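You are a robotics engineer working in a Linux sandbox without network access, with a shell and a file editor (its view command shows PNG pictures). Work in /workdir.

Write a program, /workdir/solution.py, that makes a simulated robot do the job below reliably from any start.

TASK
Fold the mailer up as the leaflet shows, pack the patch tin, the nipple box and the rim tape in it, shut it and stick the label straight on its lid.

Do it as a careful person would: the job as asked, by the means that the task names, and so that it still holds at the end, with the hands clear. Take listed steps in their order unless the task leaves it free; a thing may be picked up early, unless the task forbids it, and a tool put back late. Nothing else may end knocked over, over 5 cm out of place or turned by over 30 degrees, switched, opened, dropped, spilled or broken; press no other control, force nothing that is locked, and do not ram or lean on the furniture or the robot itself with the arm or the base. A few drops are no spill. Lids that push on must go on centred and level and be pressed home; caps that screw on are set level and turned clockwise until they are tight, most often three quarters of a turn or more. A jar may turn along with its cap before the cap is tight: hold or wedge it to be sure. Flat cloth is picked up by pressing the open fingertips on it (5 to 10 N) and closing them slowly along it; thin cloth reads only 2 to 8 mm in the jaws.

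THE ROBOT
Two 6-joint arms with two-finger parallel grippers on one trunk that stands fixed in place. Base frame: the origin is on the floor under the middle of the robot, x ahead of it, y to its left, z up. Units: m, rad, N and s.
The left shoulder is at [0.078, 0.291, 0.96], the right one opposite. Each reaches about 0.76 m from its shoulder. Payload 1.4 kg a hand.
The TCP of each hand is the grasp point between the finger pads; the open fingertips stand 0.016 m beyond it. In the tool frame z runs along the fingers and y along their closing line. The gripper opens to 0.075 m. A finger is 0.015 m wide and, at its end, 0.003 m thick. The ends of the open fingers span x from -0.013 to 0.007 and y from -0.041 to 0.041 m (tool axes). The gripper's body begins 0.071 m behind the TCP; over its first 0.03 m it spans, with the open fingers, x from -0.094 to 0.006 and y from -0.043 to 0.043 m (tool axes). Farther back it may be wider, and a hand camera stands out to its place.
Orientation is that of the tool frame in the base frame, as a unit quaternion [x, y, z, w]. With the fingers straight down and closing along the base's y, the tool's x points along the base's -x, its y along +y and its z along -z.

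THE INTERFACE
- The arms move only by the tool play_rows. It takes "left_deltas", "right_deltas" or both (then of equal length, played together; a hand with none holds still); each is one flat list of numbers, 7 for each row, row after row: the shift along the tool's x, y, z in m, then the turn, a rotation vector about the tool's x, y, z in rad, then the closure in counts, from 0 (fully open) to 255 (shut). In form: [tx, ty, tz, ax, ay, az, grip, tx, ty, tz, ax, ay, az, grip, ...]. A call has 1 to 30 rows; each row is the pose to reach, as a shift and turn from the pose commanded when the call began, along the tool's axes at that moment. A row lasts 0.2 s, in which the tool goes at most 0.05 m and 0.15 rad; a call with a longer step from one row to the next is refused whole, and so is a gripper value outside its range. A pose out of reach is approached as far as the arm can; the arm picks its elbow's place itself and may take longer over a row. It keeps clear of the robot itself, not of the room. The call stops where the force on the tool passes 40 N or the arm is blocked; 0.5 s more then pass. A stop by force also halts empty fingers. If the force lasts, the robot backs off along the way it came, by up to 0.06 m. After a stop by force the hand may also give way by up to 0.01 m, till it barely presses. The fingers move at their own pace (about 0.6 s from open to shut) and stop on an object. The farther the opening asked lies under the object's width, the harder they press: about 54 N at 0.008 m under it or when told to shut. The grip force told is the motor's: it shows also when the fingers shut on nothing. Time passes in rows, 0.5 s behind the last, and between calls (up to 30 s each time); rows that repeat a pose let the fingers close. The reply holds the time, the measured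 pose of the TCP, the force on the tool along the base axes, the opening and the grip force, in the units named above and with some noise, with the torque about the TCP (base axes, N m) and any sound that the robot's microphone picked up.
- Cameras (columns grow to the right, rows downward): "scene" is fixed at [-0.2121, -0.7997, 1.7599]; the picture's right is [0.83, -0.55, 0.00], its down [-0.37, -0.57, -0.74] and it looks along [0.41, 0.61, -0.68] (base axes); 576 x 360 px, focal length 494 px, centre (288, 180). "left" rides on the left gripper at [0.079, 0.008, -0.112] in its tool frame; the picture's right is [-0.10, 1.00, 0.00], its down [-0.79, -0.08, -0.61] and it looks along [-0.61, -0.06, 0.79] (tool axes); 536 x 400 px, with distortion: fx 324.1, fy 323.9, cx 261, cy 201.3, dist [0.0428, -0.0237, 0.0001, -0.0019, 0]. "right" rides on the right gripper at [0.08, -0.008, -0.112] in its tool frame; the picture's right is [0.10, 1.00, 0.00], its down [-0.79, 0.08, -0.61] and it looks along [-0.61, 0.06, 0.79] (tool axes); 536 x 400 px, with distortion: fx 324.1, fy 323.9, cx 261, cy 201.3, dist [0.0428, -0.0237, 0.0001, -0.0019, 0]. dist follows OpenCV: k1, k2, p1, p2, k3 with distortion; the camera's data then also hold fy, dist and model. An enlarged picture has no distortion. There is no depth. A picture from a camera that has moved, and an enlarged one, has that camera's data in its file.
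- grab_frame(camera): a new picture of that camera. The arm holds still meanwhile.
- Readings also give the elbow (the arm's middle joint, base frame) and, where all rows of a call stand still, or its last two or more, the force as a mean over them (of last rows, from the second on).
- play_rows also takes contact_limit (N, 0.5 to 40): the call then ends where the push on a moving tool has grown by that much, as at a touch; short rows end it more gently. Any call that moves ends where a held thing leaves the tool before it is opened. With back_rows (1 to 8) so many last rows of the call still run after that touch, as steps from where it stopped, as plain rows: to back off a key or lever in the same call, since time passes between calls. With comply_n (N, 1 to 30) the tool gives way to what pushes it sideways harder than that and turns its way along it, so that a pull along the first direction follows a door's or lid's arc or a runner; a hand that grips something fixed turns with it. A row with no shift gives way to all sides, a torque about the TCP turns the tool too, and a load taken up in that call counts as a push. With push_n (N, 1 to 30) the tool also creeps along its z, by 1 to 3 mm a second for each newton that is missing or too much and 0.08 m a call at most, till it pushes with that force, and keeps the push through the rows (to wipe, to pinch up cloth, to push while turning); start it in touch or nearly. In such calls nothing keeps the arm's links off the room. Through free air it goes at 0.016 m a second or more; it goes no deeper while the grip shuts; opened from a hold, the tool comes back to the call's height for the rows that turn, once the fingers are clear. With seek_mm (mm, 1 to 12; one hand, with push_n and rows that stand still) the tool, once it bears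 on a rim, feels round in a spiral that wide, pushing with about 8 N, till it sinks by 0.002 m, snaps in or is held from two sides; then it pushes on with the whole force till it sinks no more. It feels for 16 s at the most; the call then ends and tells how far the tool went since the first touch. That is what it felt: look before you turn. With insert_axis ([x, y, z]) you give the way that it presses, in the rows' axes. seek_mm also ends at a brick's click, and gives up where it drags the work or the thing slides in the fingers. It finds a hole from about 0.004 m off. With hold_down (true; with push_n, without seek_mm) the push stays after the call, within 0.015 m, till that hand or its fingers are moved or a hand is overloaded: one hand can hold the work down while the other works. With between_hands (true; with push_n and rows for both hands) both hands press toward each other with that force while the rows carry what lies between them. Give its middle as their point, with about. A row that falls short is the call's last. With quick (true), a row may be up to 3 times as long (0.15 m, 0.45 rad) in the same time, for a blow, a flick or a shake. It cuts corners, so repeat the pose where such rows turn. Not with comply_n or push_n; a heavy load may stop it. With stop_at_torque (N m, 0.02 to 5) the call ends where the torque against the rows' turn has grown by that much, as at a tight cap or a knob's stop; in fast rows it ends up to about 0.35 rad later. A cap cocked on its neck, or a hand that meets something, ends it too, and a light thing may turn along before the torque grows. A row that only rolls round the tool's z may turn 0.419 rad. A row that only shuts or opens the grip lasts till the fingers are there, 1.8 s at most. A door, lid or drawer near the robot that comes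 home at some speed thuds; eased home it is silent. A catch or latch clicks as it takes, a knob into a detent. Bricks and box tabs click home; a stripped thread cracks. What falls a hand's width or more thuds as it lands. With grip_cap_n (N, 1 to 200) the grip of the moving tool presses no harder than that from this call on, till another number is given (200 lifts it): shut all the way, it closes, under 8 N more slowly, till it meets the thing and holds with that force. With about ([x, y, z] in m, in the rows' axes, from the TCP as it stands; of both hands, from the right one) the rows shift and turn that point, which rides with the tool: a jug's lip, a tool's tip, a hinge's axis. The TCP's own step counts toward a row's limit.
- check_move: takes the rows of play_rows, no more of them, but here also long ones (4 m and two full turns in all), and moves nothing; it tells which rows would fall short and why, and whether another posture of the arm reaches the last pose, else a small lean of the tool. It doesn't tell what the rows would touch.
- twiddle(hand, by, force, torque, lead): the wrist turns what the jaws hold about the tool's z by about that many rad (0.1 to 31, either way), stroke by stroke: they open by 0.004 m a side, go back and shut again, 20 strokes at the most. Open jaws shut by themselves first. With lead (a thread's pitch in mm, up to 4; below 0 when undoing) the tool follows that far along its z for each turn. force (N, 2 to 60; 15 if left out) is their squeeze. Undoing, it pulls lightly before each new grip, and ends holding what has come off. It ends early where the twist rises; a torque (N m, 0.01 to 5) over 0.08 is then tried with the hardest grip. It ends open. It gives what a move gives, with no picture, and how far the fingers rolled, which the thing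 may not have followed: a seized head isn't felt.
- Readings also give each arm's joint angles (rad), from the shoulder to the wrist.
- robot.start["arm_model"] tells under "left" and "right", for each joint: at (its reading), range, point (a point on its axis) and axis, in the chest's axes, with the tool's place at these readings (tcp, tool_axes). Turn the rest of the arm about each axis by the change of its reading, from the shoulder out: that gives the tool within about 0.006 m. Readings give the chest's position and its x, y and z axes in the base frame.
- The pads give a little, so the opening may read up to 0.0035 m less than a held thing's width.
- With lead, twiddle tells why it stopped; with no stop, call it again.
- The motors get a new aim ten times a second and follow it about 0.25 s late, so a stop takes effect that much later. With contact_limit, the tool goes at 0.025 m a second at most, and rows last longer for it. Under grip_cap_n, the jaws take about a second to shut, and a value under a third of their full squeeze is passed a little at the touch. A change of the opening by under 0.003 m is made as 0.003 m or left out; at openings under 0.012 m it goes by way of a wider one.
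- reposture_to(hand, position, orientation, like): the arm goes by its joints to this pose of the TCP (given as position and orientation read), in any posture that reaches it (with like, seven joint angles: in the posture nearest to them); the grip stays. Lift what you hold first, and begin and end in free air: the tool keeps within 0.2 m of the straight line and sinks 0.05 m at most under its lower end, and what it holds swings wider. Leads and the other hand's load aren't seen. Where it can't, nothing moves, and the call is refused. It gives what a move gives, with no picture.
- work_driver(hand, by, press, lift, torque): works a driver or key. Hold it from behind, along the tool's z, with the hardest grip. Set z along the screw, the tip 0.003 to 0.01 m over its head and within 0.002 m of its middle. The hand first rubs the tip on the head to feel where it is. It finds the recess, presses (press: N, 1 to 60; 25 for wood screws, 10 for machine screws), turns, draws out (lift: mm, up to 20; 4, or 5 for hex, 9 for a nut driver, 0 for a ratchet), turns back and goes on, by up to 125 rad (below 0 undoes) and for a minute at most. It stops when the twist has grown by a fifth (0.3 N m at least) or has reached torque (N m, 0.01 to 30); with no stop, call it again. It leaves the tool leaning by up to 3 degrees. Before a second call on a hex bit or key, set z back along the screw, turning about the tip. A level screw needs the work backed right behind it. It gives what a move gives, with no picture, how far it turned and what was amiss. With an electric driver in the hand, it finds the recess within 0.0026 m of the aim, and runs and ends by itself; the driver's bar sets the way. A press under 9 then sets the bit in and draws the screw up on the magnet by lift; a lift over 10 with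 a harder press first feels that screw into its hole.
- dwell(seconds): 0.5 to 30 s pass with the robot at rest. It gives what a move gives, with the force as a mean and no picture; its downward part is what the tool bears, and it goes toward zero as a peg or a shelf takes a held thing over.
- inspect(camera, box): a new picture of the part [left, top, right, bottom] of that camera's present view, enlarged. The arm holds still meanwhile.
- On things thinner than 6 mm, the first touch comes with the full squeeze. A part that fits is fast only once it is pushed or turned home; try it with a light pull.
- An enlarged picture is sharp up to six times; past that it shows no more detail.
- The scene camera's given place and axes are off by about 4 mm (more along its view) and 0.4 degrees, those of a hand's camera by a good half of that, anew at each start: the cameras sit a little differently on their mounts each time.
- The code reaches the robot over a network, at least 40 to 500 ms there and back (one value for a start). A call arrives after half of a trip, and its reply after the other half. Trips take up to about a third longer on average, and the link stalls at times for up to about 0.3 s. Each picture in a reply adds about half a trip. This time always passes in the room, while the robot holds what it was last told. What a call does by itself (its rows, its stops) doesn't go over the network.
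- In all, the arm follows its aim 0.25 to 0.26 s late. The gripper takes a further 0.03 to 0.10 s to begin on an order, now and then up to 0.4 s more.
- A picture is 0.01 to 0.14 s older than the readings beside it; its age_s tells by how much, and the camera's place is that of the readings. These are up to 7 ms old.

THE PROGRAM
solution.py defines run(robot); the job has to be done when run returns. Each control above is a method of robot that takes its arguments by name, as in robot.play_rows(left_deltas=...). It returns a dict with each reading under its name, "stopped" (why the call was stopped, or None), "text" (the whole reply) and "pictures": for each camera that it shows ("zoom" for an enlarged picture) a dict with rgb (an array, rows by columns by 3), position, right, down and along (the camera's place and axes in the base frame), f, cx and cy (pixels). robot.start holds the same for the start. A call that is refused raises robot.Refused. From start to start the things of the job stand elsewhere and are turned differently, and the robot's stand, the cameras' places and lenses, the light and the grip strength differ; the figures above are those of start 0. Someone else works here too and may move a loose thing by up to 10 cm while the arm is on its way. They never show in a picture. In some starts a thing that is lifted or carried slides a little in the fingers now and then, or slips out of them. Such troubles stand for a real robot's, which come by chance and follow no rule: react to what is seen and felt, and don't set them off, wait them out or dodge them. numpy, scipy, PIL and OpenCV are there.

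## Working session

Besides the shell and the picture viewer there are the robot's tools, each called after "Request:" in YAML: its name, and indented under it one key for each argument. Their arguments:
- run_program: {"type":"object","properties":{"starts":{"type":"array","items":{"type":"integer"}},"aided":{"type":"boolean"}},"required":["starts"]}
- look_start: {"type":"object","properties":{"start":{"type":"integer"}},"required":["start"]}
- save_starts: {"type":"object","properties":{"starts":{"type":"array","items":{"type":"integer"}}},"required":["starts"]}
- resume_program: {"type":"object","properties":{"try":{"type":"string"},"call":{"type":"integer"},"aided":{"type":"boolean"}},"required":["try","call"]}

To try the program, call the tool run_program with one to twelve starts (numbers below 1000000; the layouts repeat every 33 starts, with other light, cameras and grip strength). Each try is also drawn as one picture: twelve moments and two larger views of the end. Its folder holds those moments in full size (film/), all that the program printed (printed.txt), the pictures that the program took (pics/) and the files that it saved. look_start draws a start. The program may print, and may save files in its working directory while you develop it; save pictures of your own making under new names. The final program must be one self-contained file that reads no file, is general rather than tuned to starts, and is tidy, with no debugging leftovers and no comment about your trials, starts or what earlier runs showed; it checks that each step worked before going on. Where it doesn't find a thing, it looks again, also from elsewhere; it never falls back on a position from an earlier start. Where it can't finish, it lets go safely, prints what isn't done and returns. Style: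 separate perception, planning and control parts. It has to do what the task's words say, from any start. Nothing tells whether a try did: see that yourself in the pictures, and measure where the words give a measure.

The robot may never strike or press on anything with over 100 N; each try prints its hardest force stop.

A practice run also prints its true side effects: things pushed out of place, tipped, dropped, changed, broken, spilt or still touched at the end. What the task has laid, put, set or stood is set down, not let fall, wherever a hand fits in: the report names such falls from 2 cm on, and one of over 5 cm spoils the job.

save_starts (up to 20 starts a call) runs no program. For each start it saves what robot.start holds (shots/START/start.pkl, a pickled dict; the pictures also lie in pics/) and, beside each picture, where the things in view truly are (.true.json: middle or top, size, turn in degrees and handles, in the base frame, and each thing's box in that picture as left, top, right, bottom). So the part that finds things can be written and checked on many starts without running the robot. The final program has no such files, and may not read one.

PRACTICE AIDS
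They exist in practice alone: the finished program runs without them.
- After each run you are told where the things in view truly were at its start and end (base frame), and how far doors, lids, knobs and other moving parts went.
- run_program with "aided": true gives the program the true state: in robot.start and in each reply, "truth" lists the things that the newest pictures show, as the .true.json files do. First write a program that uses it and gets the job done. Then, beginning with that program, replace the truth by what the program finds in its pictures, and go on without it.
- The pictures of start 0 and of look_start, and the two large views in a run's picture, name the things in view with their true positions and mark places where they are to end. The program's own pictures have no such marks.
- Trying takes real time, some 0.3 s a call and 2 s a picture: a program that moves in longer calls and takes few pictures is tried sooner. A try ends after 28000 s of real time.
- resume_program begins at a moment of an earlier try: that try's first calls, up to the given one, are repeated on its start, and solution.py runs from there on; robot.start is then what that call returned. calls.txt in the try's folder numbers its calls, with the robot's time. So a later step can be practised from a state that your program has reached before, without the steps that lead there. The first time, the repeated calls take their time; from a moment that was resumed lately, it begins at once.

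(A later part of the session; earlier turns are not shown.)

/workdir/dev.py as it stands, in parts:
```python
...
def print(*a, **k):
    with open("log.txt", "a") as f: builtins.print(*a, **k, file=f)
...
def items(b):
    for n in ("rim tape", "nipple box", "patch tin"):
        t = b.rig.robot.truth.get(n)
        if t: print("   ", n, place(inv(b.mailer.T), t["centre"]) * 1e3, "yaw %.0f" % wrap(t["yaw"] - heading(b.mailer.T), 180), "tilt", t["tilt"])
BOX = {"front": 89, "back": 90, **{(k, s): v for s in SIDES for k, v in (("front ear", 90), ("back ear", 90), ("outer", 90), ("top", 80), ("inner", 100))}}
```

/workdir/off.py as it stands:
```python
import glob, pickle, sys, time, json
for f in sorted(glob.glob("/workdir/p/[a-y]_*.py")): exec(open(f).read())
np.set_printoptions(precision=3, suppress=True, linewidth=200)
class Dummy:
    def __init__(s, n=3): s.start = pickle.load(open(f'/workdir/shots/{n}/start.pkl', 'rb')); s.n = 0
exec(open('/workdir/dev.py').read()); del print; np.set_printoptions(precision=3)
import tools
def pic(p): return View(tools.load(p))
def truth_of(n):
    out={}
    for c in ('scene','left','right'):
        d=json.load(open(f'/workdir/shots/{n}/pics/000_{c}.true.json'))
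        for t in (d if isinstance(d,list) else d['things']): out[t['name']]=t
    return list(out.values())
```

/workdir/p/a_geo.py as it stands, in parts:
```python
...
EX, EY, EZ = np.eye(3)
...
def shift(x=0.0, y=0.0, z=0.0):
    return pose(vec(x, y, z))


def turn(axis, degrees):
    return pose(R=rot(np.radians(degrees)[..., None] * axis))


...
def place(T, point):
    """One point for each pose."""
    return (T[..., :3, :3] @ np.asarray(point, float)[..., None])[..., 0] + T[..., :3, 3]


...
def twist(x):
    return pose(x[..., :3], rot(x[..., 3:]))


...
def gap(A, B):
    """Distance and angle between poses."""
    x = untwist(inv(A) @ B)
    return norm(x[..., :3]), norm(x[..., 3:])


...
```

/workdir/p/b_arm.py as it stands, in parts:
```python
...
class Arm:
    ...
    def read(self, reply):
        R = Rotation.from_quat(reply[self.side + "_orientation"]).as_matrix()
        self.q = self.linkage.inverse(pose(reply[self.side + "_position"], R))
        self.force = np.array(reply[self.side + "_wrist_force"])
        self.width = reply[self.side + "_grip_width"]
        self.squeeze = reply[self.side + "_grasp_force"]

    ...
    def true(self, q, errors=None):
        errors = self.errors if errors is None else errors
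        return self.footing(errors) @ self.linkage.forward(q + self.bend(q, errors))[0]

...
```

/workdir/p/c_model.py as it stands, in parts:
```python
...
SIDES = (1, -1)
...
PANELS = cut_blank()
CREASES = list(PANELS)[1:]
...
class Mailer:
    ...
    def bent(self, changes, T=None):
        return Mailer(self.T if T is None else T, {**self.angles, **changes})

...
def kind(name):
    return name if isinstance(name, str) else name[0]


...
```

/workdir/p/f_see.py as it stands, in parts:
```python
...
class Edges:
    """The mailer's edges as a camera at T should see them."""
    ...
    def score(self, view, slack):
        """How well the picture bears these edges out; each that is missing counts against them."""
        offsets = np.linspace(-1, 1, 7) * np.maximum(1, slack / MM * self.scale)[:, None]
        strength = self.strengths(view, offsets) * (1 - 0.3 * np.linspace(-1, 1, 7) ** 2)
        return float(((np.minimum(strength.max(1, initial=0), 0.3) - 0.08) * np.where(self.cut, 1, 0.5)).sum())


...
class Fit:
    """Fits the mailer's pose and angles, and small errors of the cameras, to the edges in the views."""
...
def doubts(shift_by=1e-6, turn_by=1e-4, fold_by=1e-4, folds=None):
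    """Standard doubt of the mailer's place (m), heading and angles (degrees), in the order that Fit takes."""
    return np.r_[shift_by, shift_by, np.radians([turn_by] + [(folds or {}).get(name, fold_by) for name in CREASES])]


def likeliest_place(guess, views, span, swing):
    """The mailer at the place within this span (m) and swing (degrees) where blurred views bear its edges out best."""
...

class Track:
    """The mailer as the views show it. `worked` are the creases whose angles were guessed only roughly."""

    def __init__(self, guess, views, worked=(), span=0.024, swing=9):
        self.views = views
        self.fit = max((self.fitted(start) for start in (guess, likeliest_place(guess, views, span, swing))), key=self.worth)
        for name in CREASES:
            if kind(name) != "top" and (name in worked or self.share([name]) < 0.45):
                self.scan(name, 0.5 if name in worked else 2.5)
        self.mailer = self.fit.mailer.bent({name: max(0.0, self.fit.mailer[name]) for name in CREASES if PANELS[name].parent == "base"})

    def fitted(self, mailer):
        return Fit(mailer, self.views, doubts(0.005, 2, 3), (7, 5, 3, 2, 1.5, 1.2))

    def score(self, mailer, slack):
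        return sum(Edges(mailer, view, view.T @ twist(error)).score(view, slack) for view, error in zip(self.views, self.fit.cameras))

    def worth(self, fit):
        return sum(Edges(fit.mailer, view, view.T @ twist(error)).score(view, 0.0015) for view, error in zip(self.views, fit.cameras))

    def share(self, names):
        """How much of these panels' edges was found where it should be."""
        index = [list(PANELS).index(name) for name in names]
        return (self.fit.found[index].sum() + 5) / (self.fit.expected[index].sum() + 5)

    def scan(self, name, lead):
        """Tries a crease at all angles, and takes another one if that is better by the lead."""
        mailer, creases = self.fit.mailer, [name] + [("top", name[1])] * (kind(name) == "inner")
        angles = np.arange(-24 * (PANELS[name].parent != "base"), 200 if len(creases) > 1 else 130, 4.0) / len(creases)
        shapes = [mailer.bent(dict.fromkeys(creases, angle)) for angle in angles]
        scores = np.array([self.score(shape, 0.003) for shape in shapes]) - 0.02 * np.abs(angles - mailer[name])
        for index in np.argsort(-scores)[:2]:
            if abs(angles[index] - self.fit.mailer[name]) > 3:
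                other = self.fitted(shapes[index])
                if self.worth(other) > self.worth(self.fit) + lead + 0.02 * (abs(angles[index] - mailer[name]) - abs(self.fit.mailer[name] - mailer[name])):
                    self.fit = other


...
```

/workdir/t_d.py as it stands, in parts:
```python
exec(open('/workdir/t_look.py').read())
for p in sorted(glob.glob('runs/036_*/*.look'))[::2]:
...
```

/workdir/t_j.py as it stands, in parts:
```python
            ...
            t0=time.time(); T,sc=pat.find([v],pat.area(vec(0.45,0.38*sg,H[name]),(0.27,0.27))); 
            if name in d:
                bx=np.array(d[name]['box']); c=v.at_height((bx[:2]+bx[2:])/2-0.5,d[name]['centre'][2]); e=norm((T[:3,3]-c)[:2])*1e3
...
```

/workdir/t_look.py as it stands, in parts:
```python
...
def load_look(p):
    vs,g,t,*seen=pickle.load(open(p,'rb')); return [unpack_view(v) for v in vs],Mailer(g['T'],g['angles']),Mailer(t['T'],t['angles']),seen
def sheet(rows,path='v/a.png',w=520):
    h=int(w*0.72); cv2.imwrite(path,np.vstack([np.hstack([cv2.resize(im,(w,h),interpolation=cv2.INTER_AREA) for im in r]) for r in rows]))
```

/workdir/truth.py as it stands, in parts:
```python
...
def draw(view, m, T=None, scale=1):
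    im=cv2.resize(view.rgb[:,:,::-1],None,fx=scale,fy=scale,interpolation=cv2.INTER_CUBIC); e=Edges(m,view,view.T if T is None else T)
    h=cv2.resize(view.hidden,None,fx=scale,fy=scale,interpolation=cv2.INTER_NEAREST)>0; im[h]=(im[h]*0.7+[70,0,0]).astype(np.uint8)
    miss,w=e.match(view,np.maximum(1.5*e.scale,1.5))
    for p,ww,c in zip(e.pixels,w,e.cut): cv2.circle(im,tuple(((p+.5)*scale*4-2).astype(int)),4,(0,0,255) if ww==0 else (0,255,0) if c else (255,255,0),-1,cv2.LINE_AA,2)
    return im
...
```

```bash
cd /workdir && sed -i "s/if name in d:/if name in d and 'box' in d[name]:/" t_j.py && export OMP_NUM_THREADS=1 OPENBLAS_NUM_THREADS=1; (python3 t_j.py 0 12 > v/j1.txt &  python3 t_j.py 12 24 > v/j2.txt; wait); cat v/j1.txt v/j2.txt
```

```text
0 s:r 0.36 4/0 | s:n 0.37 XX | s:p 0.45 13/-1 | s:l 0.45 3/-0 | r:r 0.59 2/0 | r:n 0.58 2/-2 | r:p 0.34 XX | l:l 0.29 -- 0.2s
1 s:r 0.06 XX | s:n 0.48 1/-1 | s:p 0.61 1/1 | s:l 0.93 4/-0 | r:r 0.65 2/0 | r:n 0.85 2/-2 | r:p 0.50 1/-3 | l:l 0.33 XX 0.3s
2 s:r 0.16 1/-0 | s:n 0.36 XX | s:p 0.44 2/2 | s:l 0.44 3/-0 | r:r 0.07 -- | r:n 0.56 2/-2 | r:p 0.28 XX | l:l 0.37 6/0 0.3s
3 s:r 0.37 3/0 | s:n 0.39 XX | s:p 0.33 -- | s:l 0.87 4/-0 | r:r 0.08 -- | r:n 0.40 XX | r:p 0.63 2/-2 | l:l 0.34 XX 0.2s
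4 s:r 0.24 4/-0 | s:n 0.35 XX | s:p 0.34 11/-2 | s:l 0.79 3/-1 | r:r 0.09 XX | r:n 0.76 6/-3 | r:p 0.77 3/-3 | l:l 0.40 -- 0.2s
5 s:r 0.50 1/0 | s:n 0.48 1/-1 | s:p 0.50 1/0 | s:l 0.40 8/1 | r:r 0.76 1/0 | r:n 0.61 2/-2 | r:p 0.32 -- | l:l 0.77 5/1 0.2s
6 s:r 0.39 3/0 | s:n 0.39 1/0 | s:p 0.42 7/-1 | s:l 0.22 -- | r:r 0.75 1/0 | r:n 0.59 2/-2 | r:p 0.82 2/-2 | l:l 0.76 7/-4 0.2s
7 s:r 0.29 4/0 | s:n 0.38 2/-1 | s:p 0.26 XX | s:l 0.76 3/-0 | r:r 0.06 -- | r:n 0.45 XX | r:p 0.59 3/-0 | l:l 0.36 XX 0.2s
8 s:r 0.04 XX | s:n 0.32 XX | s:p 0.24 -- | s:l 0.63 4/-0 | r:r 0.65 2/-0 | r:n 0.40 10/-5 | r:p 0.38 3/-1 | l:l 0.32 23/115 0.2s
9 s:r 0.46 3/0 | s:n 0.52 1/1 | s:p 0.66 1/2 | s:l 0.68 3/-1 | r:r 0.06 -- | r:n 0.33 -- | r:p 0.44 14/10 | l:l 0.71 6/-1 0.2s
10 s:r 0.22 5/0 | s:n 0.31 2/-1 | s:p 0.31 3/-1 | s:l 0.68 4/-1 | r:r 0.07 23/0 | r:n 0.28 -- | r:p 0.28 -- | l:l 0.83 8/-3 0.3s
11 s:r 0.25 5/-0 | s:n 0.35 1/-0 | s:p 0.37 2/-0 | s:l 0.77 3/-1 | r:r 0.06 XX | r:n 0.39 -- | r:p 0.73 2/0 | l:l 0.29 20/146 0.2s
12 s:r 0.02 -- | s:n 0.28 -- | s:p 0.21 -- | s:l 0.60 2/-1 | r:r 0.72 1/-0 | r:n 0.57 XX | r:p 0.76 3/-1 | l:l 0.20 -- 0.2s
13 s:r 0.10 7/-0 | s:n 0.43 XX | s:p 0.34 -- | s:l 0.61 2/-0 | r:r 0.61 1/-0 | r:n 0.61 1/-0 | r:p 0.75 1/-1 | l:l 0.42 XX 0.2s
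14 s:r 0.21 7/-0 | s:n 0.30 XX | s:p 0.23 XX | s:l 0.68 3/-1 | r:r 0.69 1/-0 | r:n 0.81 1/4 | r:p 0.80 2/4 | l:l 0.29 XX 0.2s
15 s:r 0.22 5/-0 | s:n 0.32 XX | s:p 0.33 6/0 | s:l 0.47 XX | r:r 0.79 0/-0 | r:n 0.56 XX | r:p 0.73 4/1 | l:l 0.34 XX 0.3s
16 s:r 0.03 -- | s:n 0.32 XX | s:p 0.50 6/-0 | s:l 0.83 3/-0 | r:r 0.34 6/0 | r:n 0.44 XX | r:p 0.48 10/4 | l:l 0.22 -- 0.2s
17 s:r 0.42 3/-0 | s:n 0.49 1/1 | s:p 0.50 2/-1 | s:l 0.51 1/-1 | r:r 0.35 7/-0 | r:n 0.85 2/-1 | r:p 0.78 2/-2 | l:l 0.38 XX 0.2s
18 s:r 0.46 2/0 | s:n 0.31 XX | s:p 0.33 XX | s:l 0.47 -- | r:r 0.06 XX | r:n 0.56 2/-4 | r:p 0.72 3/-3 | l:l 0.28 -- 0.2s
19 s:r 0.22 7/0 | s:n 0.33 2/-0 | s:p 0.38 3/-1 | s:l 0.64 2/-0 | r:r 0.48 1/0 | r:n 0.40 -- | r:p 0.38 -- | l:l 0.32 XX 0.2s
20 s:r 0.38 2/0 | s:n 0.40 XX | s:p 0.52 1/0 | s:l 0.48 5/-2 | r:r 0.19 5/0 | r:n 0.46 XX | r:p 0.29 XX | l:l 0.46 9/1 0.3s
21 s:r 0.01 XX | s:n 0.25 XX | s:p 0.29 2/-2 | s:l 0.57 4/-0 | r:r 0.07 XX | r:n 0.39 XX | r:p 0.59 1/2 | l:l 0.23 -- 0.2s
22 s:r 0.50 1/-0 | s:n 0.56 1/-0 | s:p 0.64 0/0 | s:l 0.29 XX | r:r 0.51 2/-0 | r:n 0.64 2/3 | r:p 0.54 2/5 | l:l 0.58 9/-1 0.2s
23 s:r 0.26 2/-0 | s:n 0.25 XX | s:p 0.24 1/-1 | s:l 0.40 3/-1 | r:r 0.07 XX | r:n 0.40 -- | r:p 0.40 9/-2 | l:l 0.75 11/-2 0.2s
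```

```bash
cd /workdir && python3 - <<'EOF'
s=open('/workdir/p/f_see.py').read()
old=s[s.index('class Track:'):s.index('    def score(self, mailer, slack):')]
new='''class Track:
    """The mailer as the views show it. `worked` are the creases whose angles were guessed only roughly;
    `firm` gives the angles of those that are locked in place."""

    def __init__(self, guess, views, worked, firm):
        guess = guess.bent(firm)
        self.views, self.doubt = views, doubts(0.005, 2, 3, dict.fromkeys(firm, 0.5))
        self.fit = max((self.fitted(start) for start in (guess, likeliest_place(guess, views, 0.024, 9))), key=self.worth)
        if self.share(PANELS) < 0.65:
            self.fit = max(self.fit, self.fitted(likeliest_place(guess, views, 0.12, 45)), key=self.worth)
        for name in CREASES:
            if kind(name) != "top" and name not in firm and (name in worked or self.share([name]) < 0.45):
                self.scan(name, 0.5 if name in worked else 2.5)
        self.mailer = self.fit.mailer.bent({name: np.clip(self.fit.mailer[name], *self.limits(name)) for name in CREASES} | firm)

    @staticmethod
    def limits(name):
        return -24 * (PANELS[name].parent != "base"), 92 if name == "lid" else 130

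    def fitted(self, mailer):
        return Fit(mailer, self.views, self.doubt, (7, 5, 3, 2, 1.5, 1.2))

'''
s=s.replace(old,new)
s=s.replace('''        angles = np.arange(-24 * (PANELS[name].parent != "base"), 200 if len(creases) > 1 else 130, 4.0) / len(creases)
''','''        angles = np.arange(-12, 100, 2.0) if len(creases) > 1 else np.arange(*self.limits(name), 4.0)
''')
open('/workdir/p/f_see.py','w').write(s)
EOF
ls runs/*/*.look | awk -F/ '{print $2}' | uniq -c | tr '\n' ' '; cat t_look.py
```

```text
      4 036_start0       8 036_start15       2 036_start23       3 036_start28       2 036_start4       7 036_start6       3 037_start6       4 039_start0      13 039_start15       3 039_start23       7 039_start4       3 041_start15       4 042_start15       8 043_start15       2 045_start15       2 046_start15       1 047_start15       1 048_start15       4 049_start15       7 050_start15       6 051_start15       1 054_start15       1 055_start15       1 067_start15       1 070_start15 exec(open('/workdir/off.py').read())
def load_look(p):
    vs,g,t,*seen=pickle.load(open(p,'rb')); return [unpack_view(v) for v in vs],Mailer(g['T'],g['angles']),Mailer(t['T'],t['angles']),seen
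def sheet(rows,path='v/a.png',w=520):
    h=int(w*0.72); cv2.imwrite(path,np.vstack([np.hstack([cv2.resize(im,(w,h),interpolation=cv2.INTER_AREA) for im in r]) for r in rows]))
```

```bash
cd /workdir && cat > t_k.py <<'EOF'
exec(open('/workdir/t_look.py').read())
fs=sorted(glob.glob('runs/0[3-7]*/*.look')); fs=[f for f in fs if f[5:8]>='039'][int(sys.argv[1])::2]
rnd=np.random.default_rng(int(sys.argv[1]))
def firm_of(m):
    f={}
    for s in SIDES:
        if m['inner',s]>85: f.update({k:v for k,v in BOX.items() if isinstance(k,str) or k[1]==s})
    return f
for f in fs:
    vs,g,t,rest=load_look(f); true,worked=rest if len(rest)==2 else (rest[0],())
    firm=firm_of(g.bent(true)); firm={k:v for k,v in firm.items() if k not in worked} if not any(kind(w)=='inner' for w in worked) else {k:v for k,v in firm.items() if not isinstance(k,str) and ('inner',k[1]) not in worked}
    t0=time.time(); a=Track(g,vs,worked,firm); t1=time.time()-t0
    ang=rnd.uniform(0,6.3); d=rnd.uniform(0.04,0.1); g2=g.bent({},shift(d*np.cos(ang),d*np.sin(ang))@g.T@turn(EZ,rnd.uniform(-30,30)))
    sh=Fit(g2,vs,doubts(0.005,2,3),(7,5,3,2,1.5,1.2)); 
    t0=time.time(); c=Track(g2,vs,worked,firm)
    wrong=lambda m:' '.join(f'{tag(k)}={m[k]:.0f}/{v:.0f}' for k,v in true.items() if abs(v-m[k])>5)
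    print(f[5:-10].replace('_start','s'),'%.2f %.1fs'%(a.share(PANELS),t1),wrong(a.mailer),'|| lost %.2f -> %.2f'%(sh.found.sum()/max(1,sh.expected.sum()),c.share(PANELS)),'%.0fmm'%(gap(a.mailer.T,c.mailer.T)[0]*1e3),'%.1fs'%(time.time()-t0),flush=True)
EOF
export OMP_NUM_THREADS=1 OPENBLAS_NUM_THREADS=1; (python3 t_k.py 0 > v/j1.txt &  python3 t_k.py 1 > v/j2.txt; wait); cat v/j1.txt v/j2.txt | sort
```

```text
039s0/s01 0.92 0.3s  || lost 0.08 -> 0.92 0mm 1.6s
039s0/s02 0.89 0.9s  || lost 0.09 -> 0.88 0mm 2.0s
039s0/s04 0.89 0.9s  || lost 0.10 -> 0.90 0mm 1.8s
039s0/s06 0.87 2.2s  || lost 0.10 -> 0.88 0mm 2.3s
039s15/s01 0.94 0.3s  || lost 0.05 -> 0.94 0mm 1.5s
039s15/s02 0.91 0.7s  || lost 0.05 -> 0.90 0mm 2.2s
039s15/s04 0.83 1.0s  || lost 0.07 -> 0.83 0mm 2.3s
039s15/s06 0.91 0.9s  || lost 0.10 -> 0.90 0mm 2.0s
039s15/s07 0.89 0.9s  || lost 0.15 -> 0.91 0mm 1.0s
039s15/s08 0.90 0.8s  || lost 0.06 -> 0.90 0mm 2.0s
039s15/s10 0.77 2.1s  || lost 0.10 -> 0.75 0mm 3.1s
039s15/s12 0.74 2.1s  || lost 0.10 -> 0.73 0mm 3.3s
039s15/s14 0.71 1.3s  || lost 0.08 -> 0.72 0mm 2.4s
039s15/s16 0.73 2.6s beL=71/81 || lost 0.09 -> 0.72 0mm 3.4s
039s15/s18 0.70 2.2s  || lost 0.10 -> 0.70 0mm 3.3s
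039s15/s20 0.76 3.0s feL=-1/51 || lost 0.05 -> 0.75 0mm 2.2s
039s15/s22 0.75 1.0s  || lost 0.10 -> 0.75 0mm 1.9s
039s23/s01 0.87 0.3s  || lost 0.10 -> 0.86 0mm 1.7s
039s23/s02 0.88 0.8s  || lost 0.06 -> 0.89 0mm 2.3s
039s23/s04 0.83 0.8s  || lost 0.05 -> 0.83 0mm 2.1s
039s4/s01 0.87 0.2s  || lost 0.06 -> 0.86 0mm 1.5s
039s4/s02 0.85 0.7s  || lost 0.12 -> 0.84 0mm 1.5s
039s4/s04 0.83 0.7s  || lost 0.08 -> 0.82 0mm 1.6s
039s4/s06 0.81 0.7s  || lost 0.08 -> 0.80 0mm 1.9s
039s4/s07 0.82 1.4s  || lost 0.05 -> 0.82 0mm 2.5s
039s4/s09 0.71 2.2s  || lost 0.08 -> 0.71 0mm 3.3s
039s4/s11 0.72 2.6s  || lost 0.08 -> 0.72 0mm 3.9s
041s15/s12 0.71 3.5s beR=79/74 || lost 0.10 -> 0.73 0mm 2.0s
041s15/s25 0.65 1.7s  || lost 0.09 -> 0.65 0mm 2.7s
041s15/s38 0.73 5.3s  || lost 0.08 -> 0.72 0mm 5.5s
042s15/s02 0.68 2.1s beL=40/83 || lost 0.11 -> 0.68 0mm 2.0s
042s15/s04 0.71 1.8s beL=75/83 || lost 0.07 -> 0.72 0mm 2.8s
042s15/s06 0.66 3.1s  || lost 0.09 -> 0.67 0mm 3.9s
042s15/s08 0.68 2.5s  || lost 0.07 -> 0.67 0mm 3.5s
043s15/s02 0.68 2.7s  || lost 0.06 -> 0.69 1mm 3.0s
043s15/s04 0.69 2.6s  || lost 0.11 -> 0.70 0mm 3.6s
043s15/s06 0.67 2.5s  || lost 0.08 -> 0.69 0mm 2.5s
043s15/s08 0.65 2.3s  || lost 0.09 -> 0.68 0mm 4.0s
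043s15/s10 0.63 4.3s feL=-0/5 || lost 0.09 -> 0.64 0mm 4.2s
043s15/s12 0.66 2.8s  || lost 0.06 -> 0.65 0mm 3.7s
043s15/s14 0.58 5.6s feL=75/82 feR=-1/81 beL=76/81 || lost 0.06 -> 0.58 0mm 5.9s
043s15/s33 0.54 8.3s iR=53/68 tR=51/33 feR=73/84 beL=75/81 || lost 0.10 -> 0.56 0mm 7.5s
045s15/s02 0.53 4.8s feL=74/82 || lost 0.08 -> 0.56 0mm 4.6s
045s15/s21 0.55 7.0s feL=75/81 beR=91/81 || lost 0.06 -> 0.56 0mm 6.2s
046s15/s02 0.60 4.9s feR=-5/81 beL=75/81 || lost 0.13 -> 0.59 0mm 4.6s
046s15/s21 0.42 7.2s tR=98/53 iR=94/42 || lost 0.06 -> 0.64 2mm 7.4s
047s15/s02 0.62 5.0s feR=-5/81 beL=76/81 || lost 0.06 -> 0.62 0mm 4.8s
048s15/s02 0.64 5.1s feR=-5/81 beL=75/81 || lost 0.14 -> 0.63 0mm 4.6s
049s15/s01 0.58 2.9s  || lost 0.08 -> 0.59 0mm 3.0s
049s15/s03 0.58 3.9s  || lost 0.06 -> 0.59 0mm 4.1s
049s15/s09 0.55 3.7s  || lost 0.04 -> 0.57 0mm 3.5s
049s15/s10 0.54 1.0s  || lost 0.10 -> 0.55 0mm 1.0s
050s15/s04 0.62 1.1s  || lost 0.06 -> 0.63 0mm 1.0s
050s15/s08 0.60 1.0s  || lost 0.03 -> 0.60 0mm 1.0s
050s15/s12 0.61 1.1s  || lost 0.09 -> 0.60 0mm 1.1s
050s15/s14 0.69 3.3s  || lost 0.06 -> 0.64 0mm 3.2s
050s15/s24 0.64 2.8s  || lost 0.06 -> 0.62 0mm 2.5s
050s15/s34 0.67 2.8s  || lost 0.11 -> 0.67 0mm 2.0s
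050s15/s45 0.60 2.6s tR=80/92 tL=80/93 iR=100/88 || lost 0.08 -> 0.58 0mm 2.3s
051s15/s02 0.63 3.1s  || lost 0.12 -> 0.63 0mm 2.9s
051s15/s10 0.64 1.9s  || lost 0.06 -> 0.64 0mm 2.0s
051s15/s12 0.64 3.3s  || lost 0.10 -> 0.66 0mm 3.3s
051s15/s20 0.57 2.8s  || lost 0.08 -> 0.59 0mm 2.5s
051s15/s22 0.59 3.7s  || lost 0.13 -> 0.58 0mm 3.3s
051s15/s33 0.69 2.5s  || lost 0.06 -> 0.69 0mm 2.4s
054s15/s15 0.61 2.7s  || lost 0.05 -> 0.28 17mm 3.5s
055s15/s15 0.61 3.7s  || lost 0.05 -> 0.61 0mm 3.8s
067s15/s30 0.65 1.0s  || lost 0.19 -> 0.62 0mm 1.0s
070s15/s21 0.59 1.4s  || lost 0.09 -> 0.52 0mm 3.6s
```

```bash
cd /workdir && cat > t_i.py <<'EOF'
exec(open('/workdir/t_look.py').read())
rows=[]
for f,name in (('runs/047_start15/s02_look.look',('front ear',1)),('runs/042_start15/s02_look.look',('back ear',-1)),('runs/039_start15/s20_look.look',('front ear',-1))):
    vs,g,t,(true,worked)=load_look(f); print(f,worked,'guess',g[name],'true',true[name])
    a=Track(g,vs,worked,{}); m=a.mailer.bent(true)
    for v,e in zip(vs,a.fit.cameras): print(np.array([Edges(m.bent({name:x}),v,v.T@twist(e)).score(v,0.003) for x in range(0,130,10)]).round(1))
    rows.append([draw(v,m,v.T@twist(e),2) for v,e in zip(vs,a.fit.cameras)])
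sheet(rows,w=620)
EOF
python3 t_i.py
```

```text
runs/047_start15/s02_look.look ('front',) guess 80.6 true 80.6
[41.4 40.4 40.2 39.3 39.5 39.7 39.6 39.9 40.1 39.7 39.5 39.2 39. ]
[24.8 24.6 23.8 23.4 23.3 23.3 23.3 23.2 23.2 23.2 23.  23.  23. ]
[28.9 27.4 27.3 26.7 26.8 27.1 26.7 26.6 27.5 27.1 26.8 26.2 26.1]
runs/042_start15/s02_look.look (('back ear', -1),) guess 82.0 true 82.9
[37.3 37.5 37.8 38.  38.2 38.4 38.5 38.5 38.8 38.7 38.1 37.5 36.8]
[31.7 31.9 32.3 33.9 36.3 34.6 34.6 34.6 34.3 35.6 34.7 35.9 35.8]
[38.4 39.2 39.9 40.5 40.8 40.7 40.4 40.1 40.6 40.3 38.8 38.1 38. ]
runs/039_start15/s20_look.look (('front ear', -1),) guess 80.7 true 51.4
[43.2 43.2 42.3 42.1 41.9 41.9 41.6 41.6 41.7 42.  42.2 42.3 42. ]
[46.6 46.6 46.6 47.2 48.7 48.  47.4 45.5 47.4 47.1 46.6 47.4 47.5]
[51.1 48.2 46.8 47.2 47.1 47.2 47.1 47.  46.9 46.9 47.  47.5 47.9]
```

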